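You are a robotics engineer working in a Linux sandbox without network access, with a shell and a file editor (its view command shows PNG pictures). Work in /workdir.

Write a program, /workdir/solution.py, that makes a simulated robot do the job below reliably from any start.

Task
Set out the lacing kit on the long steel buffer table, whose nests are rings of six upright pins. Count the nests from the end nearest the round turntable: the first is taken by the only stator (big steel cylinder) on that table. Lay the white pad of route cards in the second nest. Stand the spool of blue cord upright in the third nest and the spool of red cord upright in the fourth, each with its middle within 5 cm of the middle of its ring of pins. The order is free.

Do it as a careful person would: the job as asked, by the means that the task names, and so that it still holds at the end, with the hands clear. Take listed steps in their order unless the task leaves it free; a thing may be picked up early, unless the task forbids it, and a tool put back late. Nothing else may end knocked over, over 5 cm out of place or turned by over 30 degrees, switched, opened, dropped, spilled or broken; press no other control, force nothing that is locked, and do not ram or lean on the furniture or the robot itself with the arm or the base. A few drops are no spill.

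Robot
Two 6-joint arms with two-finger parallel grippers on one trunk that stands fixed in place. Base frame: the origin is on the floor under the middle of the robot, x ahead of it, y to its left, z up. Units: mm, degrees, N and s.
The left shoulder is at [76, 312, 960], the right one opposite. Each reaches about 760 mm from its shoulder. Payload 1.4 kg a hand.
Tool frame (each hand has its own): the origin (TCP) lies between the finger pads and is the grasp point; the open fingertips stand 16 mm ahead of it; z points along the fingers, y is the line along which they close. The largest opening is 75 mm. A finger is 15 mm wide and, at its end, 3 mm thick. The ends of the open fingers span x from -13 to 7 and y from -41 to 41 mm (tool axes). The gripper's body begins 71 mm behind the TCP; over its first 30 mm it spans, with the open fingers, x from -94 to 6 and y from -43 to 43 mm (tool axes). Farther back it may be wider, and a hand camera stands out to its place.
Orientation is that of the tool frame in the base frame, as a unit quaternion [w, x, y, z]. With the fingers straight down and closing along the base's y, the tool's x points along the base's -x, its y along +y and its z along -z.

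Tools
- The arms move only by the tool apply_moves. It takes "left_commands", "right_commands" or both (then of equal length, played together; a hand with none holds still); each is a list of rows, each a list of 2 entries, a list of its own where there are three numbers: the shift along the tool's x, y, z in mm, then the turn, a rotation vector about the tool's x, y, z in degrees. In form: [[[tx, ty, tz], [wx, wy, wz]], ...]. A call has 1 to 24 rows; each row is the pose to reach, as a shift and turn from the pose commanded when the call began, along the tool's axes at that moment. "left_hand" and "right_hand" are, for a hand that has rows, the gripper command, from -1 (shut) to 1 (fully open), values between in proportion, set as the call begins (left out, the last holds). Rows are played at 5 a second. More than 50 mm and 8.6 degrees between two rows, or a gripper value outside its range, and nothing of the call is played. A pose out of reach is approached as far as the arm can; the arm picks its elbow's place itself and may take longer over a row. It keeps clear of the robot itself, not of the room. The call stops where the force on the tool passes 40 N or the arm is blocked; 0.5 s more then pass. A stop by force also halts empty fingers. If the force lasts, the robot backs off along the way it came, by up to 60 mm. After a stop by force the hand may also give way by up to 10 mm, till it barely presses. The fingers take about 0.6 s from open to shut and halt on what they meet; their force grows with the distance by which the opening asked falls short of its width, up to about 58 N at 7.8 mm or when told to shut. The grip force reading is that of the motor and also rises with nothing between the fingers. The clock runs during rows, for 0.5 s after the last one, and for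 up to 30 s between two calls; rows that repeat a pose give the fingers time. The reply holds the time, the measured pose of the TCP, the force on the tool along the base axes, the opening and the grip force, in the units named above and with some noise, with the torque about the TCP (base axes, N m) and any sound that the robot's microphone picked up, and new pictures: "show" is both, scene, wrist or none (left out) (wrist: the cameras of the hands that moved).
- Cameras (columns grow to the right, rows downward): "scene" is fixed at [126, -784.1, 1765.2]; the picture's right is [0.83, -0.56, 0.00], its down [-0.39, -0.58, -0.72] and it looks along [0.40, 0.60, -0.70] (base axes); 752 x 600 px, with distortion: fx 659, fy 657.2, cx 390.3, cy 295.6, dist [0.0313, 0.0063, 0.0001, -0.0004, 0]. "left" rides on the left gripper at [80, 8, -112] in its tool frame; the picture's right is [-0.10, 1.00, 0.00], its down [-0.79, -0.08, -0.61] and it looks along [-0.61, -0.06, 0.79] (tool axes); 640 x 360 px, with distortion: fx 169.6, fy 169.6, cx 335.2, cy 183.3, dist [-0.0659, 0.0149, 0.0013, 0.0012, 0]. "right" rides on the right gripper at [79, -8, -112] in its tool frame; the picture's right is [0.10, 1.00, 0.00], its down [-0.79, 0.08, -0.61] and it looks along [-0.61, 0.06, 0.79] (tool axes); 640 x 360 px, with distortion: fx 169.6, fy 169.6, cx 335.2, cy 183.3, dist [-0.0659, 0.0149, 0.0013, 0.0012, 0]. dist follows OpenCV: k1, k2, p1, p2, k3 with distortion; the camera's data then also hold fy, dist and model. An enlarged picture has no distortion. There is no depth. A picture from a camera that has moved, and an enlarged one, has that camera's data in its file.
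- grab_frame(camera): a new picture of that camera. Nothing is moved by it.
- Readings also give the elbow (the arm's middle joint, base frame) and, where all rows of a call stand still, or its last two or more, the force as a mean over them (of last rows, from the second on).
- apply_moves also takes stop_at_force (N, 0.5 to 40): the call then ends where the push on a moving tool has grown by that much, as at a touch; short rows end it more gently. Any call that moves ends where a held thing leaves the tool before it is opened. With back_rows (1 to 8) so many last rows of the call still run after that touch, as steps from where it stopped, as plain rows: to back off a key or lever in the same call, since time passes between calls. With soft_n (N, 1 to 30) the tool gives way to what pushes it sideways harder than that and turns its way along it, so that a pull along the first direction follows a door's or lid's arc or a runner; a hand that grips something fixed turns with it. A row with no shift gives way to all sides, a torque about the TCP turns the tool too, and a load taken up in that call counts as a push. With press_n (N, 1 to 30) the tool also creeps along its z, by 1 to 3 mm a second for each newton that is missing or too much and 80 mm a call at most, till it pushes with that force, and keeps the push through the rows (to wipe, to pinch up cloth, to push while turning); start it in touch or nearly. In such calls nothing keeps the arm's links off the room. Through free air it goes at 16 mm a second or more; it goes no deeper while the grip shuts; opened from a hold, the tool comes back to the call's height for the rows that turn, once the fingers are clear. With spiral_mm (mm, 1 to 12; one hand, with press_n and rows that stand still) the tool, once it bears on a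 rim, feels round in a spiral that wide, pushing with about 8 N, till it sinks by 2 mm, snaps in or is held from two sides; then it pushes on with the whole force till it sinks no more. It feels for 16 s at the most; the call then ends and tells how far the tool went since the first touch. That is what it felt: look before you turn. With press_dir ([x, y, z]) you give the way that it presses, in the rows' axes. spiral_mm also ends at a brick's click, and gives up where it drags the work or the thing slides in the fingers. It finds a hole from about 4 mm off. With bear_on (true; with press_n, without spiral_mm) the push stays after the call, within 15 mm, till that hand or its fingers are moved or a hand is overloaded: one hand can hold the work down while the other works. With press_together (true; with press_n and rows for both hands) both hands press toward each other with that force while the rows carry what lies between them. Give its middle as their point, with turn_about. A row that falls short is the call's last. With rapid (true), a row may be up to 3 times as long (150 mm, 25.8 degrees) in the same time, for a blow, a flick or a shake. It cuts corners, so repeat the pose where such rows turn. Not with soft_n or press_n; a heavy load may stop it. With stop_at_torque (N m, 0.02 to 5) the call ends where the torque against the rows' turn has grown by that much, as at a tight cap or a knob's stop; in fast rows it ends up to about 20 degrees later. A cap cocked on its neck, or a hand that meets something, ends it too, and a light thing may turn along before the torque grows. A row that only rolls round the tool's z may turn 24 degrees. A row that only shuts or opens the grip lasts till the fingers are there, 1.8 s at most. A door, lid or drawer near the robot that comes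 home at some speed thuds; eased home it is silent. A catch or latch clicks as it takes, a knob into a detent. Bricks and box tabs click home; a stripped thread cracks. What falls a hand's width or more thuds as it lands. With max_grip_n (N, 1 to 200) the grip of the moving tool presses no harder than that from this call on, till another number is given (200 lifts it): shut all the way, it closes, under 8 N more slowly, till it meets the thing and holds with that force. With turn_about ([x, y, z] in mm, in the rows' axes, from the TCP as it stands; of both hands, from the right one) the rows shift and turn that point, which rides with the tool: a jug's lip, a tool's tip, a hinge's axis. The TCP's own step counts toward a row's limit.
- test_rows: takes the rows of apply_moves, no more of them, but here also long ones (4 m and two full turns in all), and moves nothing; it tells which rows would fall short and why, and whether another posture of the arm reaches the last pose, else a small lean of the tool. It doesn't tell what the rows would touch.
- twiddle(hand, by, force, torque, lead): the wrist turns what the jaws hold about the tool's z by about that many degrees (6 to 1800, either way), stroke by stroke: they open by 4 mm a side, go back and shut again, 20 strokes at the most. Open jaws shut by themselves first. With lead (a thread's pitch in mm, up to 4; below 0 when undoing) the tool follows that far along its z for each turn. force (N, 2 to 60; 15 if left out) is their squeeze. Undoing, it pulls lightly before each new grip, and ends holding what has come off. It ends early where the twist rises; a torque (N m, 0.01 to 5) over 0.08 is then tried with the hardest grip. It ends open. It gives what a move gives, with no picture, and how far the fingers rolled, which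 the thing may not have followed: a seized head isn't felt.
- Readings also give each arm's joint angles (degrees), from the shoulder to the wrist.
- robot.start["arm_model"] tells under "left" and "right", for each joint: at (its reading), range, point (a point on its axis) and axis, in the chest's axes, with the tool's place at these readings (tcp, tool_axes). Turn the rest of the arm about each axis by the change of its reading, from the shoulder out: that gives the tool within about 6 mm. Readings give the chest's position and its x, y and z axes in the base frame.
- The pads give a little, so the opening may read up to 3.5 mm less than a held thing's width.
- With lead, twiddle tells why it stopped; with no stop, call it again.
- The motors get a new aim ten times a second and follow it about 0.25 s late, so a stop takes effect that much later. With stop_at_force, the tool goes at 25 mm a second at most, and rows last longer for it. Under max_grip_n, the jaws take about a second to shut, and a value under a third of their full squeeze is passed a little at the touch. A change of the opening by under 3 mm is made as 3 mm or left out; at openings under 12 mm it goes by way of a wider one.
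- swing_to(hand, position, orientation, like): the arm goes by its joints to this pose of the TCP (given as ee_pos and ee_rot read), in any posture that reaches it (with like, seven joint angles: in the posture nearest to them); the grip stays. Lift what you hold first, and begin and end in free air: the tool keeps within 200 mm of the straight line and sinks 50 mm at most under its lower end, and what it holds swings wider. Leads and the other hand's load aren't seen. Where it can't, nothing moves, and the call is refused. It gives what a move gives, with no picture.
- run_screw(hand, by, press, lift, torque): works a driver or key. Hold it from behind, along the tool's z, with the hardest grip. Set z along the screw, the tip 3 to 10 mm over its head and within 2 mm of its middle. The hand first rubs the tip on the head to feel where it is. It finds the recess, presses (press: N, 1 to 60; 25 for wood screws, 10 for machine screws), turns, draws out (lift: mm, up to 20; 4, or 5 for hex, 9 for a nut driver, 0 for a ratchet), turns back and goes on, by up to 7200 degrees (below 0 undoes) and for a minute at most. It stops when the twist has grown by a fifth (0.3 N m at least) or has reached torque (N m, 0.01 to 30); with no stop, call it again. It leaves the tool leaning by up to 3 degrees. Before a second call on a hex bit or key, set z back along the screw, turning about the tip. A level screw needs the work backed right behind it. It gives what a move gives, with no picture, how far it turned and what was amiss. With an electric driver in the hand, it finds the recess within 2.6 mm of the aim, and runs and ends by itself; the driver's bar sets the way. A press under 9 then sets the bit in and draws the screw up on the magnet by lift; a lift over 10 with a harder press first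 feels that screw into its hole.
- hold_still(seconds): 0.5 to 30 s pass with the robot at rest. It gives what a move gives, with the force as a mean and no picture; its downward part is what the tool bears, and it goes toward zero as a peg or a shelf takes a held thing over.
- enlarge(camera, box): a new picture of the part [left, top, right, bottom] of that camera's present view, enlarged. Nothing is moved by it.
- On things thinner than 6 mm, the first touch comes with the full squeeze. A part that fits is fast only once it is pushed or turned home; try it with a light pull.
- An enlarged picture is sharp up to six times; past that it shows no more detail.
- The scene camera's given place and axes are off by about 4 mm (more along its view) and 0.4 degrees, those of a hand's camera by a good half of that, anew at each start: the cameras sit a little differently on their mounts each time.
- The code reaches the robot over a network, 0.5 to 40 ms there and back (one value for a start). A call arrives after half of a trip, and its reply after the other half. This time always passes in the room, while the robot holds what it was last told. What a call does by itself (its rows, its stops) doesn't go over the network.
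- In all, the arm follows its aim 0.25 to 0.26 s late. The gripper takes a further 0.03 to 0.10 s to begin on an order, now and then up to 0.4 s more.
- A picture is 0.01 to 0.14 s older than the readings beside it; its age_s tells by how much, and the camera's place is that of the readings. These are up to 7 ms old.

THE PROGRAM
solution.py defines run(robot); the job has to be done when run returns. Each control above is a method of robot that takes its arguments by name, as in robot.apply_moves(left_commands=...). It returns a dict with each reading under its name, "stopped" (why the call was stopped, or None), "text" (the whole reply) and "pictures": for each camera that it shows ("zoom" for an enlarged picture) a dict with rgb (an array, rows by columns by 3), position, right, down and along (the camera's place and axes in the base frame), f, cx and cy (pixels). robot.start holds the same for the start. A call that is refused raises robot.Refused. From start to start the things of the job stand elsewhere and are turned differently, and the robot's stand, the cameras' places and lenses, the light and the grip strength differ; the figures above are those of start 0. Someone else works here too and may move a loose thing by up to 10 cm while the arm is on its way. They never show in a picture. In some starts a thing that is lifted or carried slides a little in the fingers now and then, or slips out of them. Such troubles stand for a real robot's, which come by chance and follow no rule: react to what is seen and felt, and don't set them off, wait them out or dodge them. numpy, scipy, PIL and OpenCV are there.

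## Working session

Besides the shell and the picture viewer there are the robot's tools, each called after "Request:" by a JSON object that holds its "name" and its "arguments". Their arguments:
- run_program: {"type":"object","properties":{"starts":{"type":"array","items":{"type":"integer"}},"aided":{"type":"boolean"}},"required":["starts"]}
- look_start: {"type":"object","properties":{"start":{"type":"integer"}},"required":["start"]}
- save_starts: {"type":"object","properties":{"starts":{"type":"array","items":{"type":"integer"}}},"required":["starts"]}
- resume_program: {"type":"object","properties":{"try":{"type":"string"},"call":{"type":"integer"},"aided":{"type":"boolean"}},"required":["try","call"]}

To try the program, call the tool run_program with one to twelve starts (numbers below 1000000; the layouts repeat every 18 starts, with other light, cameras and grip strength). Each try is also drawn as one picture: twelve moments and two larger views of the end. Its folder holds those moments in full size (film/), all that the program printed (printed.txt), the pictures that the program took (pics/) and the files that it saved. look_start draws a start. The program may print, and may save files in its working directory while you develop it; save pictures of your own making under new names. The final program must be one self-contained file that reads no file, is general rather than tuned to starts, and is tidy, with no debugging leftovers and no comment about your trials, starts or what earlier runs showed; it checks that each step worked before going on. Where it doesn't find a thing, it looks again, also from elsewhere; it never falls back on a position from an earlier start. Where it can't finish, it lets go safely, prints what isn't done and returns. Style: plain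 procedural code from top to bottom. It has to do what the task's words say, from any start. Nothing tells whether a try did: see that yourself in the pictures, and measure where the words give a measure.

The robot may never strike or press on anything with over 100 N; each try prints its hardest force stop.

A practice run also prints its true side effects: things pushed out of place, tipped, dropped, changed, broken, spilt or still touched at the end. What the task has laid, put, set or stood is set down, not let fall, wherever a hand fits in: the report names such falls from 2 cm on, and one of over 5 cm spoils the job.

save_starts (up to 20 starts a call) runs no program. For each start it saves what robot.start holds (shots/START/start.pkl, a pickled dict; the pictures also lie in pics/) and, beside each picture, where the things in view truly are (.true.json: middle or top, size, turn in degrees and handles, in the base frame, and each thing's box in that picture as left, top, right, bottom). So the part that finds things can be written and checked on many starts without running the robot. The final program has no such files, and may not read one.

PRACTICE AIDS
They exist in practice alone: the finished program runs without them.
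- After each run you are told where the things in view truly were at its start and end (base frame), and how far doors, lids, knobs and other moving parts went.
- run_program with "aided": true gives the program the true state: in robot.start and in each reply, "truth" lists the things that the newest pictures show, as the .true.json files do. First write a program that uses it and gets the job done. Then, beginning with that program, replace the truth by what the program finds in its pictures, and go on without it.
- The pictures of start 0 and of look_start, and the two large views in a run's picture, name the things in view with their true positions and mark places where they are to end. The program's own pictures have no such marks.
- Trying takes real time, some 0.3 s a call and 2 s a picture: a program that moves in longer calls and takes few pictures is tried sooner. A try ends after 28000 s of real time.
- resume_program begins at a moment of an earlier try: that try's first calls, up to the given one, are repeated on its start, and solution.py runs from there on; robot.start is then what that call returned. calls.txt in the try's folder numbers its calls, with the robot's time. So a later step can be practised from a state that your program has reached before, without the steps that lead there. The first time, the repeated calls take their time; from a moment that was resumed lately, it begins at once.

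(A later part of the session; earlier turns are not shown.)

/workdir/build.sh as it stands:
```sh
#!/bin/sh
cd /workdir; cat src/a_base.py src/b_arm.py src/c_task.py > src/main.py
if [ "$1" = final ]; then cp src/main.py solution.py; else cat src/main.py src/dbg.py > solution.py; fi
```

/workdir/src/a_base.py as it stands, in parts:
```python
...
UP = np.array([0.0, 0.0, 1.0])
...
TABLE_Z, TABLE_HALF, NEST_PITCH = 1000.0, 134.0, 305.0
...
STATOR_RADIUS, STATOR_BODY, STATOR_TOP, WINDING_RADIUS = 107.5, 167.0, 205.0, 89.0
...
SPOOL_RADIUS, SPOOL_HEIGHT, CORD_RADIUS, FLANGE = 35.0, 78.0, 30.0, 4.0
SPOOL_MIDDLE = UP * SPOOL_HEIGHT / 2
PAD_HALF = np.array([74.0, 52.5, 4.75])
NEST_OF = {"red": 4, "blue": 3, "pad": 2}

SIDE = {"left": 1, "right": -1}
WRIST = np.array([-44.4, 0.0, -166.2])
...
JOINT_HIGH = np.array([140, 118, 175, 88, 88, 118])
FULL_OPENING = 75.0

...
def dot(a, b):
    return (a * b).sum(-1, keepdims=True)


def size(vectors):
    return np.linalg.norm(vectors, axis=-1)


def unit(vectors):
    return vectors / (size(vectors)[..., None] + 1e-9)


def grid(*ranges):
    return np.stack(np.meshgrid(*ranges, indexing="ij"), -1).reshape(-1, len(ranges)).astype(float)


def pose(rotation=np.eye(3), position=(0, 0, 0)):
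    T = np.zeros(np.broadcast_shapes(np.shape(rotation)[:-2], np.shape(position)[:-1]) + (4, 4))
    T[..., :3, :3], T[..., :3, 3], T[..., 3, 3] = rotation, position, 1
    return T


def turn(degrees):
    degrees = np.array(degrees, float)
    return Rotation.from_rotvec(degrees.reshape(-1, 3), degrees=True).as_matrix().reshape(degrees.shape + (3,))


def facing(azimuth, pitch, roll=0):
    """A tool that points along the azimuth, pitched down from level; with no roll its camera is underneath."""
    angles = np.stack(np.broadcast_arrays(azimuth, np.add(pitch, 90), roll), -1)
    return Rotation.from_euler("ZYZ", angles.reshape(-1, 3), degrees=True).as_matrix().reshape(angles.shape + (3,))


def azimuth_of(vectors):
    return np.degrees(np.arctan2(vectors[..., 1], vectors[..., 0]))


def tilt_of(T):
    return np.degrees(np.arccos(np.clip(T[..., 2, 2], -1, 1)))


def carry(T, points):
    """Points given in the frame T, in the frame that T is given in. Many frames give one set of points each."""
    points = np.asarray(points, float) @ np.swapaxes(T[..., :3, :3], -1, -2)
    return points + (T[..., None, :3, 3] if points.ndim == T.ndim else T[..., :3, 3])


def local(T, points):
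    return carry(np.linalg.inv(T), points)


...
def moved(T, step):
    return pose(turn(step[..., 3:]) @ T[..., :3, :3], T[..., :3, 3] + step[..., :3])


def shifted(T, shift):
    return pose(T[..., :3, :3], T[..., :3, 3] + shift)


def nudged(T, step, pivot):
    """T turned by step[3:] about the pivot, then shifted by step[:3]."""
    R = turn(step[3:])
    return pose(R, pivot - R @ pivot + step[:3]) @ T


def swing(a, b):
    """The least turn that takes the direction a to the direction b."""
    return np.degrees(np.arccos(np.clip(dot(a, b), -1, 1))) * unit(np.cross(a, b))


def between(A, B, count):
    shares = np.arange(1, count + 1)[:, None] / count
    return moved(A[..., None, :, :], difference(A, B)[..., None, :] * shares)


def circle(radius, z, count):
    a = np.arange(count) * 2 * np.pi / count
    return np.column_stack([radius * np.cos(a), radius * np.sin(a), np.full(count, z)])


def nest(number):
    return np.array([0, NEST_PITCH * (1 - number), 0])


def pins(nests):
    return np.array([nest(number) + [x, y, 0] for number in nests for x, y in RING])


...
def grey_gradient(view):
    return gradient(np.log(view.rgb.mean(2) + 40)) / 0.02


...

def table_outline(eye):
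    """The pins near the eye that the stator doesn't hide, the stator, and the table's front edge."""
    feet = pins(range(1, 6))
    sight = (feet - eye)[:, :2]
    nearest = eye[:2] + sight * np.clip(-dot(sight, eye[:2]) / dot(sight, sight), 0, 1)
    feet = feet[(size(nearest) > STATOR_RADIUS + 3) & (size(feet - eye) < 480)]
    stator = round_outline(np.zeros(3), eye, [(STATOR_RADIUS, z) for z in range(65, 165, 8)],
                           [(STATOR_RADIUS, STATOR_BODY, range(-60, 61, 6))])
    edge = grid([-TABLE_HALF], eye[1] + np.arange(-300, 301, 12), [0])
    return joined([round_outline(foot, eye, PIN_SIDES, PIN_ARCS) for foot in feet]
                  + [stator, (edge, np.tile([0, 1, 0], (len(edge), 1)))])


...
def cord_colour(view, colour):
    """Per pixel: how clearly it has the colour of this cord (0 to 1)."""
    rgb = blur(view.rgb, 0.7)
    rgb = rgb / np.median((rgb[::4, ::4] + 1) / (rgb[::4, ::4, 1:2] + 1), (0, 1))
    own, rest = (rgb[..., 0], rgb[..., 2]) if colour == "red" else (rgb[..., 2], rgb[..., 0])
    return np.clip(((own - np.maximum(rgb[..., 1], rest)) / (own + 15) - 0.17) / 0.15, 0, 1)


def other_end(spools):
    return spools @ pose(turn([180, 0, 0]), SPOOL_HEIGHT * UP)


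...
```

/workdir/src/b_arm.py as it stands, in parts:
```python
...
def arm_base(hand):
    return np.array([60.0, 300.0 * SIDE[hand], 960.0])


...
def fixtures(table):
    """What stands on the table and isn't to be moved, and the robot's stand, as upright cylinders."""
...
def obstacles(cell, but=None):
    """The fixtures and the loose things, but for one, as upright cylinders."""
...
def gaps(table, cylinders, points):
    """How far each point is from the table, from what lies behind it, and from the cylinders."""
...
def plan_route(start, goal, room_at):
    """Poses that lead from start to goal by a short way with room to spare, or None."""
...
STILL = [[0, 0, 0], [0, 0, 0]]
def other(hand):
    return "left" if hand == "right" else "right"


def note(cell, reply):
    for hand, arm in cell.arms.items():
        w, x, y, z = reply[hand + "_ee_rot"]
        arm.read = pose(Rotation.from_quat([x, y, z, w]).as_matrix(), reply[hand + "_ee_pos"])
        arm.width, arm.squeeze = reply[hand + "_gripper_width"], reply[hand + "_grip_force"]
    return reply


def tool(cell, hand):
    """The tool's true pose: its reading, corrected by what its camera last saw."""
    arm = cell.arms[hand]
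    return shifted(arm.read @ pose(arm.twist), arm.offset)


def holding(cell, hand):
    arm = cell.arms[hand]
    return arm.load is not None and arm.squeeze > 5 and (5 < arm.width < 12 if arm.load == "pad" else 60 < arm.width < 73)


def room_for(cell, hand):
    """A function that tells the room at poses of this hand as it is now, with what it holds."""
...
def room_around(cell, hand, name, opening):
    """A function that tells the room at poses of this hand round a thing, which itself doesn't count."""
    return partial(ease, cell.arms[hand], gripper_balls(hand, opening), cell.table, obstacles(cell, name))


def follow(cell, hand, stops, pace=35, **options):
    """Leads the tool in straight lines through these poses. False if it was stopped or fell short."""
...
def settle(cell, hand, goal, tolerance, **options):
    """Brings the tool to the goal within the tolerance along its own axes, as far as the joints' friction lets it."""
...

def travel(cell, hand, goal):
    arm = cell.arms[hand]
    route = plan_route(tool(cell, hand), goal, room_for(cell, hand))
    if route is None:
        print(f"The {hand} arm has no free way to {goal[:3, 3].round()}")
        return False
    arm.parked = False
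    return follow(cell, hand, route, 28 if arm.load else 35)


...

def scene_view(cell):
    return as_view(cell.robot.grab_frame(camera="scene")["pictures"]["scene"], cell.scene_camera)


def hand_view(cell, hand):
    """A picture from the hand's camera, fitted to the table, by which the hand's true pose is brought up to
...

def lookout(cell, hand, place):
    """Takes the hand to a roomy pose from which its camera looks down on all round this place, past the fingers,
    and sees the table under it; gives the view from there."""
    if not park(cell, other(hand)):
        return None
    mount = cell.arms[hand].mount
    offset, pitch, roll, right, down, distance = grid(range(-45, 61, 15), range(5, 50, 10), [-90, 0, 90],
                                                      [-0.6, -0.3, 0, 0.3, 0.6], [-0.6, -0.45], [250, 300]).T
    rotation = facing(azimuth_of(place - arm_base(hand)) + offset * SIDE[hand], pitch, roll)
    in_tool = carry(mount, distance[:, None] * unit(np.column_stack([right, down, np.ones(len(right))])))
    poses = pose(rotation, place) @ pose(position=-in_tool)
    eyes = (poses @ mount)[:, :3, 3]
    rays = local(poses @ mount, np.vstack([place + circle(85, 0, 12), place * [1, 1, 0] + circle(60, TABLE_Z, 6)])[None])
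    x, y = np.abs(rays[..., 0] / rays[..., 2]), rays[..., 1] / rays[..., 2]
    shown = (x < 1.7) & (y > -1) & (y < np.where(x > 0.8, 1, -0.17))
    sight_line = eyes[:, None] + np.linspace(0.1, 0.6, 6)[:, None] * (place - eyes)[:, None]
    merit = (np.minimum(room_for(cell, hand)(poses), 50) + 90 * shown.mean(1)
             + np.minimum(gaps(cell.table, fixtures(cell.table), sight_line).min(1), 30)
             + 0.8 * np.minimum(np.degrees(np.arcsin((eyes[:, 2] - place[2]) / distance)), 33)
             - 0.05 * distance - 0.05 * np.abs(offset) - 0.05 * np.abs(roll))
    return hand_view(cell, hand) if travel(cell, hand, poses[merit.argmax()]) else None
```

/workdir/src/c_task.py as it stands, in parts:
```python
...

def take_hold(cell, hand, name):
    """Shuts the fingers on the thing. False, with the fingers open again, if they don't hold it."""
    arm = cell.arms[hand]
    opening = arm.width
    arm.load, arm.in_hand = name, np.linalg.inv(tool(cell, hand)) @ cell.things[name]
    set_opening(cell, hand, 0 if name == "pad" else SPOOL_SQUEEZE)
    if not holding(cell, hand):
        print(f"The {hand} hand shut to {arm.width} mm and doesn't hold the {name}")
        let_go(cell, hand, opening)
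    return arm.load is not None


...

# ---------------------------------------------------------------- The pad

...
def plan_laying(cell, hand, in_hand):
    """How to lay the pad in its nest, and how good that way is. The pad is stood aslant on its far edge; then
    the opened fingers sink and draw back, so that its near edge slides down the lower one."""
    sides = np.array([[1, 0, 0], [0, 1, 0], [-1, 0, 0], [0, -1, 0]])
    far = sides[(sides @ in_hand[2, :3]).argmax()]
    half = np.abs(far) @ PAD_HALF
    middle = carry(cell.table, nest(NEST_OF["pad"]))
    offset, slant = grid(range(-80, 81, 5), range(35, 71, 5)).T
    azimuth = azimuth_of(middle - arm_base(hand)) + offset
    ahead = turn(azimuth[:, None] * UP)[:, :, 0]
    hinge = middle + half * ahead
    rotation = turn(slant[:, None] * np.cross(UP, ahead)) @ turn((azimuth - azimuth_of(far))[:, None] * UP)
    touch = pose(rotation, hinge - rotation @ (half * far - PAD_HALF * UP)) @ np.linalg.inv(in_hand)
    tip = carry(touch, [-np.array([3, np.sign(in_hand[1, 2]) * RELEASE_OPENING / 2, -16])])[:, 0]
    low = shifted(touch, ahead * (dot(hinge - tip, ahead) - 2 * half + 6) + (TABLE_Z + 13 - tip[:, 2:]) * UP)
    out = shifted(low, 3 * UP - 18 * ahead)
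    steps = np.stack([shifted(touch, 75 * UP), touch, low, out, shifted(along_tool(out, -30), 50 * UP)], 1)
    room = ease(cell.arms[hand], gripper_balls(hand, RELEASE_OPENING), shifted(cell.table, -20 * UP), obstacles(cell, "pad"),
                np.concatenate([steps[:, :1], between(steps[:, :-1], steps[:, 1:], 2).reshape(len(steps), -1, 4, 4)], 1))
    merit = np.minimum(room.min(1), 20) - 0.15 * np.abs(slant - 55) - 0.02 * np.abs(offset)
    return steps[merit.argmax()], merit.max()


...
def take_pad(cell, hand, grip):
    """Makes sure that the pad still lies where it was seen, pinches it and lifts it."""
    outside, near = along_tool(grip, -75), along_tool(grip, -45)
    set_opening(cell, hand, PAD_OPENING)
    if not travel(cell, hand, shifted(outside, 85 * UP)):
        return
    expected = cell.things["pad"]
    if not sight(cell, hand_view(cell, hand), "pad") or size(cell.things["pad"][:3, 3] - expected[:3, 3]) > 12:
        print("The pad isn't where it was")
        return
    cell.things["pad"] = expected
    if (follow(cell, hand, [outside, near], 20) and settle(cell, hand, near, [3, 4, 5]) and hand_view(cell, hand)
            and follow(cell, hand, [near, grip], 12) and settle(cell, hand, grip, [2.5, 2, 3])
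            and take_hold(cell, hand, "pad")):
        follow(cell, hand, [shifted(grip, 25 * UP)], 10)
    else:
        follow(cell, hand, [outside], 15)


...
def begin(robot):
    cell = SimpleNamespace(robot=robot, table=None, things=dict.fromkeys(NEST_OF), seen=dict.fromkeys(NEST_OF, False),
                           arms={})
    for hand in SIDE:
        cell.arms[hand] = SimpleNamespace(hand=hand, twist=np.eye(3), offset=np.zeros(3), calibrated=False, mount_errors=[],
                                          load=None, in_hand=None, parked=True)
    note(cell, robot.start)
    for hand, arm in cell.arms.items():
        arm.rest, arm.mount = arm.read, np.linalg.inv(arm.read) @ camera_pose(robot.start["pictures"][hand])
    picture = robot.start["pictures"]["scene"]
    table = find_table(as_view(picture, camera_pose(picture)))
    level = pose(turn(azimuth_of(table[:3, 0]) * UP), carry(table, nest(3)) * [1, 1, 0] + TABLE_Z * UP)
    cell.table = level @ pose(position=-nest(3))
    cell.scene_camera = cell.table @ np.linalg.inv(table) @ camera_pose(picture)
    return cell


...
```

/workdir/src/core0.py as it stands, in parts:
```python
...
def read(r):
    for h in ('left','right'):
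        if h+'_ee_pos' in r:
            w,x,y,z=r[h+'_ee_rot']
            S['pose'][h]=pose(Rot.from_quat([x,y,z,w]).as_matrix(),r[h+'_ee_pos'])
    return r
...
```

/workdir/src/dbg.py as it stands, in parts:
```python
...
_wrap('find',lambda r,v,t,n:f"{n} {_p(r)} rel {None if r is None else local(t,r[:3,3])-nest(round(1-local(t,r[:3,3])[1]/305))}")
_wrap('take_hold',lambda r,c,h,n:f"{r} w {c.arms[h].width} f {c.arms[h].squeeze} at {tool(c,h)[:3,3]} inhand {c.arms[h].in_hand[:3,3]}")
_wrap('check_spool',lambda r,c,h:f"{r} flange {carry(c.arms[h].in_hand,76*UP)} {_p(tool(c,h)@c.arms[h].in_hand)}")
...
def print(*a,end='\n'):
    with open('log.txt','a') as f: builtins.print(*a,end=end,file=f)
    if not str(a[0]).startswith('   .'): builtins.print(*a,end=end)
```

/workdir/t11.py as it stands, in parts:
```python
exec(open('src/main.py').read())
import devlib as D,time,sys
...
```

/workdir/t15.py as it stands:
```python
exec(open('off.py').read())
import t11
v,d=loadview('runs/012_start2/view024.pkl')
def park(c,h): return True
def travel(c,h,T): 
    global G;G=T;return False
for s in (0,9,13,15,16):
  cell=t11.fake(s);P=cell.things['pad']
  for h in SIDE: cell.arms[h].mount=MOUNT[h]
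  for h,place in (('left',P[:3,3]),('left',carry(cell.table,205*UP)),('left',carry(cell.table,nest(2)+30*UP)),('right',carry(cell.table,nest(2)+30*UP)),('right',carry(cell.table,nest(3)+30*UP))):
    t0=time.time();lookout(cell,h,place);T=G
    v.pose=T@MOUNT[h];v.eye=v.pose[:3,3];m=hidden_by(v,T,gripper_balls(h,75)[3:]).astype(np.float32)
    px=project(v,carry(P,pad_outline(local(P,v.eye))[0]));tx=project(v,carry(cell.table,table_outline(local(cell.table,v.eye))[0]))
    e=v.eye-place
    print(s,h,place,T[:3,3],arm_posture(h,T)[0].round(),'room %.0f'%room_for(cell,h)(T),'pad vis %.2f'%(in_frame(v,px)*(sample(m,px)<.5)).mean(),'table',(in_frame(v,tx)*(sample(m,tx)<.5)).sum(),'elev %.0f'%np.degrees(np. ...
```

```bash
cd /workdir; python - <<'E'
s=open('src/c_task.py').read()
a=s.index('def take_hold(');b=s.index('# ---------------------------------------------------------------- The pad')
new='''def take_hold(cell, hand, name, opening, force):
    """Shuts the fingers on the thing. False, with the fingers open again, if they don't hold it."""
    arm = cell.arms[hand]
    before = arm.width
    arm.load, arm.in_hand = name, np.linalg.inv(tool(cell, hand)) @ cell.things[name]
    set_opening(cell, hand, opening, force)
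    if not holding(cell, hand):
        print(f"The {hand} hand shut to {arm.width} mm and doesn't hold the {NAMES[name]}")
        let_go(cell, hand, before)
    return arm.load is not None


def let_go(cell, hand, opening):
    """Opens the fingers. Where the thing is then has to be seen anew."""
    arm = cell.arms[hand]
    if holding(cell, hand):
        cell.things[arm.load] = tool(cell, hand) @ arm.in_hand
    cell.seen[arm.load], arm.load = False, None
    set_opening(cell, hand, opening)


def lower_onto_table(cell, hand, goal):
    """Lowers what the hand holds for the last few millimetres, till it is down."""
    for depth in (3, 5, 7, 9):
        felt = not follow(cell, hand, [shifted(goal, -depth * UP)], 5, stop_at_force=15)
        height = tool(cell, hand)[2, 3] - goal[2, 3]
        if height < (5 if felt else 1):
            break
    return height < 10


# ---------------------------------------------------------------- The spools

# A spool is held by its top flange. A grip's depth is how far behind the fingertips the flange's middle lies.
PITCHES, DEPTHS = np.arange(25, 86, 5), [28, 20, 14, 9]
CARRY_HEIGHT = TABLE_Z + 150

# The fingers are told to shut only a little further than the flange lets them, so that they can't fling it away.
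# In the loose grip a spool swings plumb by its own weight; so one that has fallen over is stood up.
SPOOL_SQUEEZE, FIRM_GRIP, LOOSE_GRIP = 62.0, 20.0, 4.0


def flange_of(spools):
    return carry(spools, (SPOOL_HEIGHT - FLANGE / 2) * UP)


def backed_off(grips, axes, distance, rise=0):
    """Poses on the way in to a spool. The way is nearly square to its axis, so that the fingertips pass its rim."""
    z = grips[..., :3, 2]
    inward, along = unit(z - dot(z, axes) * axes), np.clip(dot(z, axes), -0.5, 0.5)
    return shifted(grips, rise * UP - distance * (along * axes + np.sqrt(1 - along ** 2) * inward))


def raised(grips):
    """Poses in which a spool hangs clear of the pins; the tool is pitched up a little, for the sake of its reach."""
    z = grips[..., :3, 2]
    pitch = np.clip(np.degrees(np.arcsin(-z[..., 2])) - 10, 20, 40)
    return pose(facing(azimuth_of(z), pitch), grips[..., :3, 3] * [1, 1, 0] + CARRY_HEIGHT * UP)


def best_grips(cell, hand, colour, spools, depths):
    """For a spool at each of these poses and for each pitch of the tool: how good the best grip is, and that grip."""
    offset, side, depth = grid(range(-84, 85, 7), [1, -1], depths).T
    flanges = flange_of(spools)[:, None, None]
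    z = facing(azimuth_of(flanges - arm_base(hand)) + offset, PITCHES[:, None])[..., 2]
    axes = np.broadcast_to(spools[:, None, None, :3, 2], z.shape)
    y = side[:, None] * unit(np.cross(axes, z))
    x = np.cross(y, z)
    grips = pose(np.stack([x, y, z], -1), flanges + 0.35 * depth[:, None] * x + (depth[:, None] - 16) * z)

    clear_of_palm = dot(axes, z) < np.where(dot(axes, x) < 0, 0.72, 0.15)
    room_at, room = room_around(cell, hand, colour, FULL_OPENING), np.zeros(z.shape[:-1])
    some = clear_of_palm[..., 0] & (x[..., 2] < 0.15)
    room[some] = room_at(grips[some])
    some = room > 0
    if some.any():
        near, axes = grips[some], axes[some]
        way_in = [backed_off(near, axes, 25), backed_off(near, axes, 55), backed_off(near, axes, 70, 45)]
        way_up = [shifted(near, 30 * UP), *np.moveaxis(between(shifted(near, 30 * UP), raised(near), 2), 1, 0)]
        room[some] = np.minimum(room[some], room_at(np.stack(way_in + way_up)).min(0))
    merit = np.minimum(room, 22) - 0.04 * np.abs(offset) - 0.12 * np.abs(PITCHES[:, None] - 48) - 0.45 * (28 - depth)
    merit[room < 1] = -np.inf
    return merit.max(-1), np.take_along_axis(grips, merit.argmax(-1)[..., None, None, None], 2)[:, :, 0]


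def free_spots(cell, colour, spots):
    """Poses of a spool that stands clear of all else at those of the spots, given in the table's frame."""
    feet = carry(cell.table, spots)
    free = gaps(shifted(cell.table, -100 * UP), obstacles(cell, colour), feet + 10 * UP) > SPOOL_RADIUS + 14
    return pose(position=feet[free])


def best_pair(hand, spools, takes, spots, stands, worth):
    """The best way for this hand from one of the spool's poses to one of the spots, each of which has its worth."""
    take_merit, stand_merit = takes[0].max(0), np.minimum(stands[0], worth)[:, None]
    tilt = np.abs(PITCHES[:, None] - PITCHES) if len(spools) == 1 else 0
    merit = np.minimum(take_merit[:, None], stand_merit) + 0.1 * stand_merit - 0.3 * tilt
    spot, hold, stance = np.unravel_index(merit.argmax(), merit.shape)
    end = takes[0][:, hold].argmax()
    return SimpleNamespace(merit=merit.max(), hand=hand, spool=spools[end], grip=takes[1][end, hold],
                           foot=spots[spot, :3, 3], stance=stands[1][spot, stance])


def plan_spool(cell, colour):
    """Which hand takes the spool and how, and where and how it sets it down: in its nest or, where that can't
    be done well in one go, at a spot from which it can be taken on. None if there is no way."""
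    spool, middle = cell.things[colour], nest(NEST_OF[colour])
    spools = np.array([T for T in (spool, other_end(spool)) if tilt_of(T) < 135])
    goals = free_spots(cell, colour, middle + np.vstack([[0, 0, 0], circle(12, 0, 6), circle(24, 0, 8)]))
    if len(goals) == 0:
        return None
    off_middle = 0.25 * size(goals[:, :3, 3] - carry(cell.table, middle))[:, None]
    takes = {hand: best_grips(cell, hand, colour, spools, DEPTHS) for hand in SIDE}
    ends = {hand: best_grips(cell, hand, colour, goals, DEPTHS[:1]) for hand in SIDE}
    plans = [best_pair(hand, spools, takes[hand], goals, (ends[hand][0] - off_middle, ends[hand][1]), np.inf)
             for hand in SIDE]
    between_arms = local(cell.table, [0, 0, 0])[1] + np.arange(-130, 131, 20)
    spots = free_spots(cell, colour, grid(np.arange(-80, 61, 20), between_arms, [0]))
    if max(plan.merit for plan in plans) < 12 and len(spots):
        stops = {hand: best_grips(cell, hand, colour, spots, DEPTHS[:1]) for hand in SIDE}
        onward = np.max([np.minimum(stops[hand][0].max(1), ends[hand][0].max()) for hand in SIDE], 0)[:, None]
        for hand in SIDE:
            plans.append(best_pair(hand, spools, takes[hand], spots, stops[hand], onward))
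            plans[-1].merit -= 7
    plan = max(plans, key=lambda plan: plan.merit)
    return plan if np.isfinite(plan.merit) else None


def grip_as_seen(cell, colour, plan):
    """The planned grip on the spool where it is now seen. None if that is far from where it was."""
    if not sight(cell, hand_view(cell, plan.hand), colour):
        return None
    seen = cell.things[colour]
    if seen[:3, 2] @ plan.spool[:3, 2] < 0:
        seen = cell.things[colour] = other_end(seen)
    step = np.r_[flange_of(seen) - flange_of(plan.spool), swing(plan.spool[:3, 2], seen[:3, 2])]
    return nudged(plan.grip, step, flange_of(plan.spool)) if size(step[:3]) < 14 and size(step[3:]) < 8 else None


def close_in(cell, colour, plan):
    """Brings the open fingers round the spool, looking at each step. False if that fails or the spool has moved."""
    hand, axis = plan.hand, plan.spool[:3, 2]
    for back in (55, 25, 0):
        grip = grip_as_seen(cell, colour, plan)
        if grip is None:
            print(f"The {NAMES[colour]} isn't where it was")
            return False
        aside = grip[:3, 1] * dot(grip[:3, 1], grip[:3, 3] - tool(cell, hand)[:3, 3])
        lined_up = back > 0 or settle(cell, hand, shifted(tool(cell, hand), aside), [99, 0.8, 99])
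        goal = backed_off(grip, axis, back)
        if not (lined_up and follow(cell, hand, [goal], 15)
                and settle(cell, hand, goal, [5, 1.2, 5] if back else [4, 3, 3])):
            return False
    return True


def hang(cell, hand):
    """Lets the held spool swing plumb in a loose grip, and grips it firmly again."""
    arm = cell.arms[hand]
    set_opening(cell, hand, SPOOL_SQUEEZE, LOOSE_GRIP)
    cell.robot.hold_still(seconds=1)
    set_opening(cell, hand, SPOOL_SQUEEZE, FIRM_GRIP)
    T = tool(cell, hand) @ arm.in_hand
    arm.in_hand = np.linalg.inv(tool(cell, hand)) @ nudged(T, np.r_[0, 0, 0, swing(T[:3, 2], UP)], flange_of(T))


def take_spool(cell, colour, plan):
    """Grips the spool and lifts it; the hand draws back if it gets no hold."""
    hand, axis, fallen = plan.hand, plan.spool[:3, 2], tilt_of(plan.spool) > 10
    outside = backed_off(plan.grip, axis, 70, 45)
    set_opening(cell, hand, FULL_OPENING)
    if not travel(cell, hand, outside):
        return
    if close_in(cell, colour, plan) and take_hold(cell, hand, colour, SPOOL_SQUEEZE, LOOSE_GRIP if fallen else FIRM_GRIP):
        T = tool(cell, hand)
        follow(cell, hand, [shifted(T, 30 * UP), raised(T)], 12)
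        if fallen and holding(cell, hand):
            hang(cell, hand)
    elif size(tool(cell, hand)[:3, 3] - outside[:3, 3]) > 20:
        follow(cell, hand, [backed_off(plan.grip, axis, 55), outside], 15)


def check_spool(cell, hand):
    """Looks how the spool sits in the hand. False if it isn't there."""
    arm = cell.arms[hand]
    view = hand_view(cell, hand)
    if view is not None:
        T, axle = tool(cell, hand) @ arm.in_hand, tool(cell, hand)[:3, 1]
        fit = partial(fit_spool, view, grey_gradient(view), cord_colour(view, arm.load))
        fits = [fit(nudged(T, np.r_[0, 0, 0, angle * axle], flange_of(T)), flange_of(T), [5, 5, 5, 6, 6, 6])
                for angle in (0, -15, 15, -30, 30)]
        T, score = max(fits, key=lambda fit: fit[1])
        if score > 1:
            arm.in_hand = np.linalg.inv(tool(cell, hand)) @ T
    return holding(cell, hand)


def standing_pose(cell, hand, plan):
    """The tool pose, turned about as planned, that stands the held spool on the table as upright as room allows."""
    in_hand = cell.arms[hand].in_hand
    righting = swing((plan.stance @ in_hand)[:3, 2], UP)
    poses = pose(turn(np.linspace(1, 0, 6)[:, None] * righting) @ plan.stance[:3, :3])
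    spools = poses @ in_hand
    poses[:, :3, 3] = plan.foot - spools[:, :3, 3] + SPOOL_RADIUS * np.sin(np.radians(tilt_of(spools)))[:, None] * UP
    room = room_around(cell, hand, cell.arms[hand].load, FULL_OPENING)(poses)
    return poses[(np.minimum(room, 10) - 0.4 * tilt_of(spools) - 30 * (room < 2)).argmax()]


def stand_spool(cell, colour, plan):
    """Carries the held spool to its place, stands it there and draws the hand back."""
    hand, arm = plan.hand, cell.arms[plan.hand]
    if not (travel(cell, hand, raised(plan.stance)) and check_spool(cell, hand)
            and follow(cell, hand, [shifted(standing_pose(cell, hand, plan), rise * UP) for rise in (35, 18)], 20)):
        return
    if tilt_of(tool(cell, hand) @ arm.in_hand) > 15:
        hang(cell, hand)
    if check_spool(cell, hand) and lower_onto_table(cell, hand, standing_pose(cell, hand, plan)):
        let_go(cell, hand, FULL_OPENING)
        T = tool(cell, hand)
        follow(cell, hand, [backed_off(T, UP, 55), backed_off(T, UP, 70, 45)], 15)
        sight(cell, hand_view(cell, hand), colour)


def move_spool(cell, colour):
    plan = plan_spool(cell, colour)
    if plan is None:
        print(f"There is no way to move the {NAMES[colour]}")
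        return
    hand = plan.hand
    if not cell.arms[hand].calibrated:
        sight(cell, lookout(cell, hand, carry(plan.spool, SPOOL_MIDDLE)), colour)
    elif park(cell, other(hand)):
        print(f"The {hand} hand takes the {NAMES[colour]} from {plan.spool[:2, 3].round()} to {plan.foot[:2].round()}")
        take_spool(cell, colour, plan)
        for _ in range(3):
            if holding(cell, hand):
                stand_spool(cell, colour, plan)


'''
s=s[:a]+new+s[b:]
s=s.replace('take_hold(cell, hand, "pad")','take_hold(cell, hand, "pad", 0, FULL_GRIP)')
s=s.replace("    hinge = middle + half * ahead\n","    hinge = middle + (half - 15) * ahead\n")
open('src/c_task.py','w').write(s)

s=open('src/a_base.py').read()
s=s.replace('NEST_OF = {"red": 4, "blue": 3, "pad": 2}\n','NEST_OF = {"red": 4, "blue": 3, "pad": 2}\nNAMES = {"red": "red spool", "blue": "blue spool", "pad": "pad"}\n')
s=s.replace("FULL_OPENING = 75.0","FULL_OPENING, FULL_GRIP = 75.0, 200.0")
s=s.replace('''def table_outline(eye):
    """The pins near the eye that the stator doesn't hide, the stator, and the table's front edge."""
    feet = pins(range(1, 6))
    sight = (feet - eye)[:, :2]
    nearest = eye[:2] + sight * np.clip(-dot(sight, eye[:2]) / dot(sight, sight), 0, 1)
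    feet = feet[(size(nearest) > STATOR_RADIUS + 3) & (size(feet - eye) < 480)]
''','''def in_sight(feet, eye):
    """Which of these pins are near the eye and not hidden by the stator."""
    line = (feet - eye)[..., :2]
    nearest = eye[..., :2] + line * np.clip(-dot(line, eye[..., :2]) / dot(line, line), 0, 1)
    return (size(nearest) > STATOR_RADIUS + 3) & (size(feet - eye) < 480)


def table_outline(eye):
    """The pins in sight, the stator, and the table's front edge."""
    feet = pins(range(1, 6))
    feet = feet[in_sight(feet, eye)]
''')
open('src/a_base.py','w').write(s)

s=open('src/b_arm.py').read()
s=s.replace('''    return arm.load is not None and arm.squeeze > 5 and (5 < arm.width < 12 if arm.load == "pad" else 60 < arm.width < 73)''',
'''    return arm.load is not None and (5 < arm.width < 12 if arm.load == "pad" else 64 < arm.width < 73)''')
a=s.index('def travel(');b=s.index('def scene_view(')
s=s[:a]+'''def parking_pose(cell, hand):
    """A roomy pose on the robot's side of the table."""
    rotation = facing(np.arange(20, 51, 10)[:, None] * SIDE[hand], [30, 45])
    poses = pose(rotation, arm_base(hand) + 270 * unit(rotation[..., 2] * [1, 1, 0]) + 170 * UP).reshape(-1, 4, 4)
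    return poses[room_for(cell, hand)(poses).argmax()]


def travel(cell, hand, goal):
    """Takes the hand to the goal by a free way, if need be round by the robot's side. False if it doesn't get there."""
    arm, start, room_at = cell.arms[hand], tool(cell, hand), room_for(cell, hand)
    route = plan_route(start, goal, room_at)
    if route is None and not arm.load:
        aside = parking_pose(cell, hand)
        legs = [plan_route(start, aside, room_at), plan_route(aside, goal, room_at)]
        route = legs[0] + legs[1] if all(legs) else None
    if route is None:
        print(f"The {hand} arm has no free way to {goal[:3, 3].round()}")
        return False
    arm.parked = False
    return follow(cell, hand, route, 22 if arm.load else 35)


def set_opening(cell, hand, opening, force=FULL_GRIP):
    note(cell, cell.robot.apply_moves(**{hand + "_commands": [STILL], hand + "_hand": 2 * opening / FULL_OPENING - 1},
                                      max_grip_n=force))


def park(cell, hand):
    arm = cell.arms[hand]
    arm.parked = arm.parked or travel(cell, hand, parking_pose(cell, hand))
    return arm.parked


'''+s[b:]
a=s.index('def lookout(')
s=s[:a]+'''def in_picture(cameras, points):
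    """Which of the points a hand's camera shows past the fingers, from each of these poses."""
    x, y, z = np.moveaxis(local(cameras, points[None]), -1, 0)
    return (np.abs(x) < 1.7 * z) & (y > -z) & (y < np.where(np.abs(x) > 0.8 * z, z, -0.17 * z))


def lookout(cell, hand, place):
    """Takes the hand to a roomy pose from which its camera looks down on all round this place and sees enough
    pins, and gives the view from there, or None. Each call for the same place looks from somewhere else."""
    if not park(cell, other(hand)):
        return None
    arm = cell.arms[hand]
    offset, pitch, roll, right, down, distance = grid(range(-45, 61, 15), range(5, 50, 10), [-90, -45, 0, 45, 90],
                                                      [-0.9, -0.6, -0.3, 0, 0.3, 0.6, 0.9], [-0.6, -0.45], [250, 300]).T
    rotation = facing(azimuth_of(place - arm_base(hand)) + offset * SIDE[hand], pitch, roll)
    in_tool = carry(arm.mount, distance[:, None] * unit(np.column_stack([right, down, np.ones(len(right))])))
    poses = pose(rotation, place) @ pose(position=-in_tool)
    cameras = poses @ arm.mount
    eyes, feet = cameras[:, :3, 3], pins(range(1, 6)) + 30 * UP
    pins_shown = in_picture(cameras, carry(cell.table, feet)) & in_sight(feet, local(cell.table, eyes)[:, None])
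    sight_line = eyes[:, None] + np.linspace(0.1, 0.6, 6)[:, None] * (place - eyes)[:, None]
    room = room_for(cell, hand)(poses)
    merit = (np.minimum(room, 50) + 70 * in_picture(cameras, place + circle(85, 0, 12)).mean(1)
             + 5 * np.minimum(pins_shown.sum(1), 9) + np.minimum(gaps(cell.table, fixtures(cell.table), sight_line).min(1), 30)
             + 0.8 * np.minimum(np.degrees(np.arcsin((eyes[:, 2] - place[2]) / distance)), 33)
             - 0.05 * distance - 0.05 * np.abs(offset) - 0.05 * np.abs(roll) - 5 * np.abs(right) - 1000 * (room < 25))
    for _ in range(2):
        used = sum(np.exp(-(size(eyes - eye) / 40) ** 2) for eye in arm.lookouts)
        best = (merit - 15 * used).argmax()
        arm.lookouts.append(eyes[best])
        view = hand_view(cell, hand) if room[best] > 10 and travel(cell, hand, poses[best]) else None
        if view is not None:
            return view
    return None
'''
open('src/b_arm.py','w').write(s)
s=open('src/c_task.py').read()
s=s.replace("load=None, in_hand=None, parked=True)","lookouts=[], load=None, in_hand=None, parked=True)")
open('src/c_task.py','w').write(s)
s=open('src/dbg.py').read()
s=s.replace("lambda r,c,h,n:f\"{r} w {c.arms[h].width}","lambda r,c,h,n,*_:f\"{r} w {c.arms[h].width}")
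open('src/dbg.py','w').write(s)
s=open('t15.py').read()
s=s.replace("for h in SIDE: cell.arms[h].mount=MOUNT[h]","for h in SIDE: cell.arms[h].mount=MOUNT[h]").replace("    t0=time.time();lookout","    cell.arms[h].lookouts=[];t0=time.time();lookout").replace("global G;G=T;return False","global G;G=T;return True\ndef hand_view(c,h): return 1")
open('t15.py','w').write(s)
E
./build.sh; export OMP_NUM_THREADS=1; python t15.py > o1.txt 2>&1 & python t11.py $(seq 0 17) > o2.txt 2>&1; wait; cat o1.txt; cat o2.txt | tr '\n' ' ' | sed 's/ \([0-9]\+\)     red/\n\1 red/g' | sed 's/  */ /g'
```

```text
0 left [ 530.  350. 1210.] [ 415.9  277.7 1251.5] [-15.   2.  52.  73.  17.  32.] room 45 pad vis 1.00 table 206 elev 15 0.2s
0 left [ 532.  415. 1205.] [ 423.4  295.  1318.9] [-26.  -0.  62.  53.  52.  70.] room 68 pad vis 0.89 table 277 elev 30 0.2s
0 left [ 532.  110. 1030.] [ 459.3  137.6 1138.5] [-22.  11.  64.  60.   0.  -0.] room 64 pad vis 0.45 table 342 elev 32 0.3s
0 right [ 532.  110. 1030.] [ 418.    82.4 1177.7] [44. 26. 43. 56. -3. 47.] room 58 pad vis 1.00 table 404 elev 32 0.3s
0 right [ 532. -195. 1030.] [ 455.3 -208.5 1138.6] [13.  5. 71. 59. -0.  0.] room 71 pad vis 0.99 table 402 elev 32 0.3s
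9 left [ 480.  350. 1210.] [ 345.   207.2 1228.6] [-49. -12.  85.  57.  66.   8.] room 67 pad vis 1.00 table 255 elev -0 0.2s
9 left [ 482.  415. 1205.] [ 376.7  292.1 1318.9] [-32.  -6.  65.  61.  59.  63.] room 66 pad vis 0.89 table 277 elev 30 0.2s
9 left [ 482.  110. 1030.] [ 372.1  159.  1164.7] [-24.  -5.  74.  66.   0.  -0.] room 65 pad vis 0.62 table 337 elev 32 0.3s
9 right [ 482.  110. 1030.] [ 409.4   90.6 1151. ] [45. 21. 57. 47. -1. 45.] room 52 pad vis 1.00 table 355 elev 32 0.3s
9 right [ 482. -195. 1030.] [ 405.7 -210.4 1138.6] [15. -5. 82. 59. -1.  1.] room 71 pad vis 1.00 table 394 elev 32 0.3s
13 left [ 630.  350. 1210.] [ 484.7  233.7 1234. ] [-25.  13.  53.  58.  40.  22.] room 79 pad vis 1.00 table 268 elev 5 0.2s
13 left [ 632.  415. 1205.] [ 525.6  261.8 1249.6] [-25.  28.  42.  54.  63.  59.] room 43 pad vis 1.00 table 285 elev 16 0.2s
13 left [ 632.  110. 1030.] [ 551.7  132.1 1149.8] [-19.  24.  50.  50.   1.  -0.] room 74 pad vis 0.54 table 310 elev 28 0.3s
13 right [ 632.  110. 1030.] [ 513.4   61.  1181.1] [35. 31. 44. 41.  0. 45.] room 60 pad vis 1.00 table 342 elev 28 0.2s
13 right [ 632. -195. 1030.] [ 549.1 -203.9 1149.9] [11. 18. 59. 48. -1.  1.] room 82 pad vis 0.94 table 337 elev 28 0.2s
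15 left [ 480.  300. 1210.] [ 340.4  153.5 1181.3] [-54.  -6.  82.  66.  58.  -2.] room 67 pad vis 1.00 table 296 elev -5 0.2s
15 left [ 482.  365. 1205.] [ 344.6  239.5 1229. ] [-40.  -9.  73.  72.  54.   4.] room 47 pad vis 1.00 table 233 elev 5 0.2s
15 left [ 482.   60. 1030.] [ 377.2  119.1 1164.7] [-30.  -0.  70.  65.   0.  -0.] room 51 pad vis 0.57 table 301 elev 32 0.3s
15 right [ 482.   60. 1030.] [ 420.6   12.2 1138.6] [41. 24. 46. 65. -0.  0.] room 49 pad vis 0.26 table 325 elev 32 0.3s
15 right [ 482. -245. 1030.] [ 404.4 -251.6 1138.6] [ 8. -7. 83. 59. -1.  1.] room 71 pad vis 0.56 table 370 elev 32 0.2s
16 left [ 530.  450. 1210.] [ 432.8  356.2 1251.5] [-2.  6. 47. 73. 16. 33.] room 44 pad vis 1.00 table 234 elev 15 0.1s
16 left [ 532.  515. 1205.] [ 447.8  376.8 1318.9] [-12.   5.  57.  51.  49.  72.] room 58 pad vis 0.85 table 247 elev 30 0.1s
16 left [ 532.  210. 1030.] [ 455.3  223.1 1138.5] [-11.   4.  72.  59.   0.  -0.] room 75 pad vis 0.57 table 378 elev 32 0.3s
16 right [ 532.  210. 1030.] [ 425.6  138.2 1181.1] [47. 28. 49. 39.  0. 45.] room 75 pad vis 1.00 table 330 elev 28 0.2s
16 right [ 532.  -95. 1030.] [ 496.3 -178.1 1138.4] [14. 17. 56. 62.  7. -7.] room 58 pad vis 1.00 table 365 elev 32 0.2s
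0 red r m22.6 p45 d28 tp45 az41 -> [ 532. -500.] p45 d28 tp45 az-23 0.3s blue l m-4.0 p30 d9 tp30 az1 -> [492. 110.] p30 d28 tp30 az-24 1.4s blue r m20.6 p35 d28 tp35 az44 -> [ 532. -195.] p35 d28 tp35 az-29 0.5s
1 red r m18.9 p30 d28 tp30 az49 -> [ 532. -500.] p30 d28 tp30 az-30 0.4s blue l m14.9 p35 d28 tp35 az-11 -> [492. 110.] p35 d28 tp35 az-24 1.5s blue r m20.6 p35 d28 tp35 az44 -> [ 532. -195.] p35 d28 tp35 az-29 0.5s
2 red r m23.7 p50 d28 tp50 az22 -> [ 532. -500.] p50 d28 tp50 az-23 0.2s blue l m15.2 p40 d28 tp40 az-21 -> [512. 70.] p40 d28 tp40 az-41 1.2s blue r m20.6 p35 d28 tp35 az46 -> [ 532. -195.] p35 d28 tp35 az-29 0.5s
3 red r m23.9 p50 d28 tp50 az9 -> [ 532. -500.] p50 d28 tp50 az-23 0.3s blue r m12.4 p25 d14 tp25 az37 -> [ 532. -195.] p30 d28 tp30 az-29 0.4s
4 red r m7.7 p40 d28 tp40 az-5 -> [ 532. -500.] p40 d28 tp40 az-30 0.4s blue l m15.2 p40 d28 tp40 az-21 -> [512. 70.] p40 d28 tp40 az-41 1.6s blue r m20.6 p35 d28 tp35 az46 -> [ 532. -195.] p35 d28 tp35 az-29 0.4s
5 red r m21.7 p45 d28 tp45 az31 -> [ 532. -500.] p45 d28 tp45 az-23 0.3s blue r m20.0 p30 d28 tp30 az15 -> [ 532. -195.] p30 d28 tp30 az-29 0.4s
6 red r m21.5 p45 d28 tp45 az12 -> [ 532. -500.] p45 d28 tp45 az-23 0.2s blue l m15.2 p40 d28 tp40 az-11 -> [512. 70.] p40 d28 tp40 az-41 1.4s blue r m20.6 p35 d28 tp35 az46 -> [ 532. -195.] p35 d28 tp35 az-29 0.5s
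7 red r m23.5 p45 d28 tp45 az22 -> [ 532. -500.] p45 d28 tp45 az-23 0.3s blue r m16.7 p30 d28 tp30 az53 -> [ 532. -195.] p30 d28 tp30 az-29 0.5s
8 red r m10.9 p30 d28 tp30 az18 -> [ 532. -500.] p30 d28 tp30 az-30 0.6s blue l m15.2 p40 d28 tp40 az-29 -> [512. 70.] p40 d28 tp40 az-41 1.4s blue r m20.6 p35 d28 tp35 az46 -> [ 532. -195.] p35 d28 tp35 az-29 0.4s
9 red r m23.4 p50 d28 tp50 az-5 -> [ 482. -500.] p50 d28 tp50 az-25 0.4s blue r m20.6 p35 d28 tp35 az34 -> [ 482. -195.] p35 d28 tp35 az-28 0.7s
10 red r m23.9 p50 d28 tp50 az11 -> [ 532. -500.] p50 d28 tp50 az-23 0.4s blue r m15.4 p30 d14 tp30 az48 -> [ 532. -195.] p30 d28 tp30 az-29 0.6s
11 red r m23.4 p50 d28 tp50 az-7 -> [ 482. -500.] p50 d28 tp50 az-25 0.5s blue l m16.1 p45 d28 tp45 az-15 -> [462. 90.] p45 d28 tp45 az-28 2.2s blue r m21.7 p40 d28 tp40 az44 -> [ 482. -195.] p40 d28 tp40 az14 0.5s
12 red r m22.0 p40 d28 tp40 az-8 -> [ 532. -500.] p40 d28 tp40 az-30 0.3s blue l m15.2 p40 d28 tp40 az-19 -> [512. 70.] p40 d28 tp40 az-41 1.4s blue r m20.6 p35 d28 tp35 az46 -> [ 532. -195.] p35 d28 tp35 az-29 0.5s 13 red NONE blue NONE
14 red r m23.9 p50 d28 tp50 az13 -> [ 532. -500.] p50 d28 tp50 az-23 0.3s blue l m-6.8 p30 d28 tp30 az-41 -> [492. 110.] p30 d28 tp30 az-24 1.2s blue r m20.6 p35 d28 tp35 az44 -> [ 532. -195.] p35 d28 tp35 az-29 0.4s
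15 red r m23.9 p50 d28 tp50 az6 -> [ 482. -550.] p50 d28 tp50 az-31 0.4s blue r m23.5 p45 d28 tp45 az37 -> [ 482. -245.] p45 d28 tp45 az14 0.8s
16 red r m23.6 p50 d28 tp50 az29 -> [ 532. -400.] p50 d28 tp50 az-19 0.5s blue l m18.5 p40 d28 tp40 az-8 -> [532. -95.] p30 d28 tp30 az-33 0.4s
17 red r m21.9 p45 d28 tp45 az40 -> [ 532. -500.] p45 d28 tp45 az-23 0.3s blue r m12.8 p30 d9 tp30 az28 -> [ 532. -195.] p30 d28 tp30 az-29 0.5s 
```

```bash
cd /workdir; python - <<'E'
s=open('src/c_task.py').read()
s=s.replace("PITCHES, DEPTHS = np.arange(25, 86, 5), [28, 20, 14, 9]","PITCHES, DEPTHS = np.arange(10, 86, 5), [28, 20, 14, 9]")
s=s.replace("pitch = np.clip(np.degrees(np.arcsin(-z[..., 2])) - 10, 20, 40)","pitch = np.minimum(np.degrees(np.arcsin(-z[..., 2])) - 10, 40)")
s=s.replace("    merit = np.minimum(room, 22) - 0.04 * np.abs(offset) - 0.12 * np.abs(PITCHES[:, None] - 48) - 0.45 * (28 - depth)\n",
"    merit = np.minimum(room, 22) - 0.04 * np.abs(offset) - 0.12 * np.abs(PITCHES[:, None] - 48) - 200 / depth + 7\n")
open('src/c_task.py','w').write(s)
E
./build.sh; export OMP_NUM_THREADS=1; python t11.py 0 3 4 8 10 > o1.txt 2>&1 & python t11.py 13 14 17 > o2.txt 2>&1; wait; cat o1.txt o2.txt; cd src_bak2; cp main.py /tmp/oldmain.py; cd ..; sed 's#src/main.py#/tmp/oldmain.py#' t11.py > /tmp/t11o.py; PYTHONPATH=. python /tmp/t11o.py 0 13 14
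```

```text
0 
   red r m22.5 p45 d28 tp45 az41 -> [ 532. -500.] p45 d28 tp45 az-23 0.4s
   blue l m-5.7 p25 d20 tp25 az8 -> [492. 110.] p25 d28 tp25 az-17 2.0s
   blue r m20.5 p35 d28 tp35 az44 -> [ 532. -195.] p35 d28 tp35 az-29 0.8s
3 
   red r m23.8 p50 d28 tp50 az9 -> [ 532. -500.] p50 d28 tp50 az-23 0.4s
   blue l m15.0 p40 d28 tp40 az-31 -> [512.  70.] p40 d28 tp40 az-41 1.5s
   blue r m20.5 p35 d28 tp35 az46 -> [ 532. -195.] p35 d28 tp35 az-29 0.6s
4 
   red r m7.5 p40 d28 tp40 az-5 -> [ 532. -500.] p40 d28 tp40 az-30 0.5s
   blue l m15.0 p40 d28 tp40 az-21 -> [512.  70.] p40 d28 tp40 az-41 2.0s
   blue r m20.5 p35 d28 tp35 az46 -> [ 532. -195.] p35 d28 tp35 az-29 0.6s
8 
   red r m10.9 p30 d20 tp30 az18 -> [ 532. -500.] p30 d28 tp30 az-30 0.6s
   blue l m15.0 p40 d28 tp40 az-29 -> [512.  70.] p40 d28 tp40 az-41 2.0s
   blue r m20.5 p35 d28 tp35 az46 -> [ 532. -195.] p35 d28 tp35 az-29 0.7s
10 
   red r m23.8 p50 d28 tp50 az11 -> [ 532. -500.] p50 d28 tp50 az-23 0.5s
   blue r m14.5 p30 d20 tp30 az48 -> [ 532. -195.] p30 d28 tp30 az-29 0.8s
13 
   red r m0.3 p20 d20 tp20 az20 -> [ 632. -500.] p25 d28 tp25 az-26 0.2s
   blue l m6.4 p25 d20 tp25 az-34 -> [592.  70.] p25 d28 tp25 az-2 0.8s
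   blue r m10.9 p20 d20 tp20 az14 -> [ 620. -195.] p30 d28 tp30 az18 0.8s
14 
   red r m23.8 p50 d28 tp50 az13 -> [ 532. -500.] p50 d28 tp50 az-23 0.5s
   blue l m-5.8 p25 d28 tp25 az-48 -> [492. 110.] p25 d28 tp25 az-17 1.8s
   blue r m20.5 p35 d28 tp35 az44 -> [ 532. -195.] p35 d28 tp35 az-29 0.5s
17 
   red r m21.7 p45 d28 tp45 az40 -> [ 532. -500.] p45 d28 tp45 az-23 0.4s
   blue l m15.0 p40 d28 tp40 az-40 -> [512.  70.] p40 d28 tp40 az-41 2.1s
   blue r m20.5 p35 d28 tp35 az46 -> [ 532. -195.] p35 d28 tp35 az-29 0.7sTraceback (most recent call last):
  File "/tmp/t11o.py", line 1, in <module>
    exec(open('/tmp/oldmain.py').read())
    ~~~~^^^^^^^^^^^^^^^^^^^^^^^^^^^^^^^^
  File "<string>", line 9, in <module>
ModuleNotFoundError: No module named 'cv2'
```

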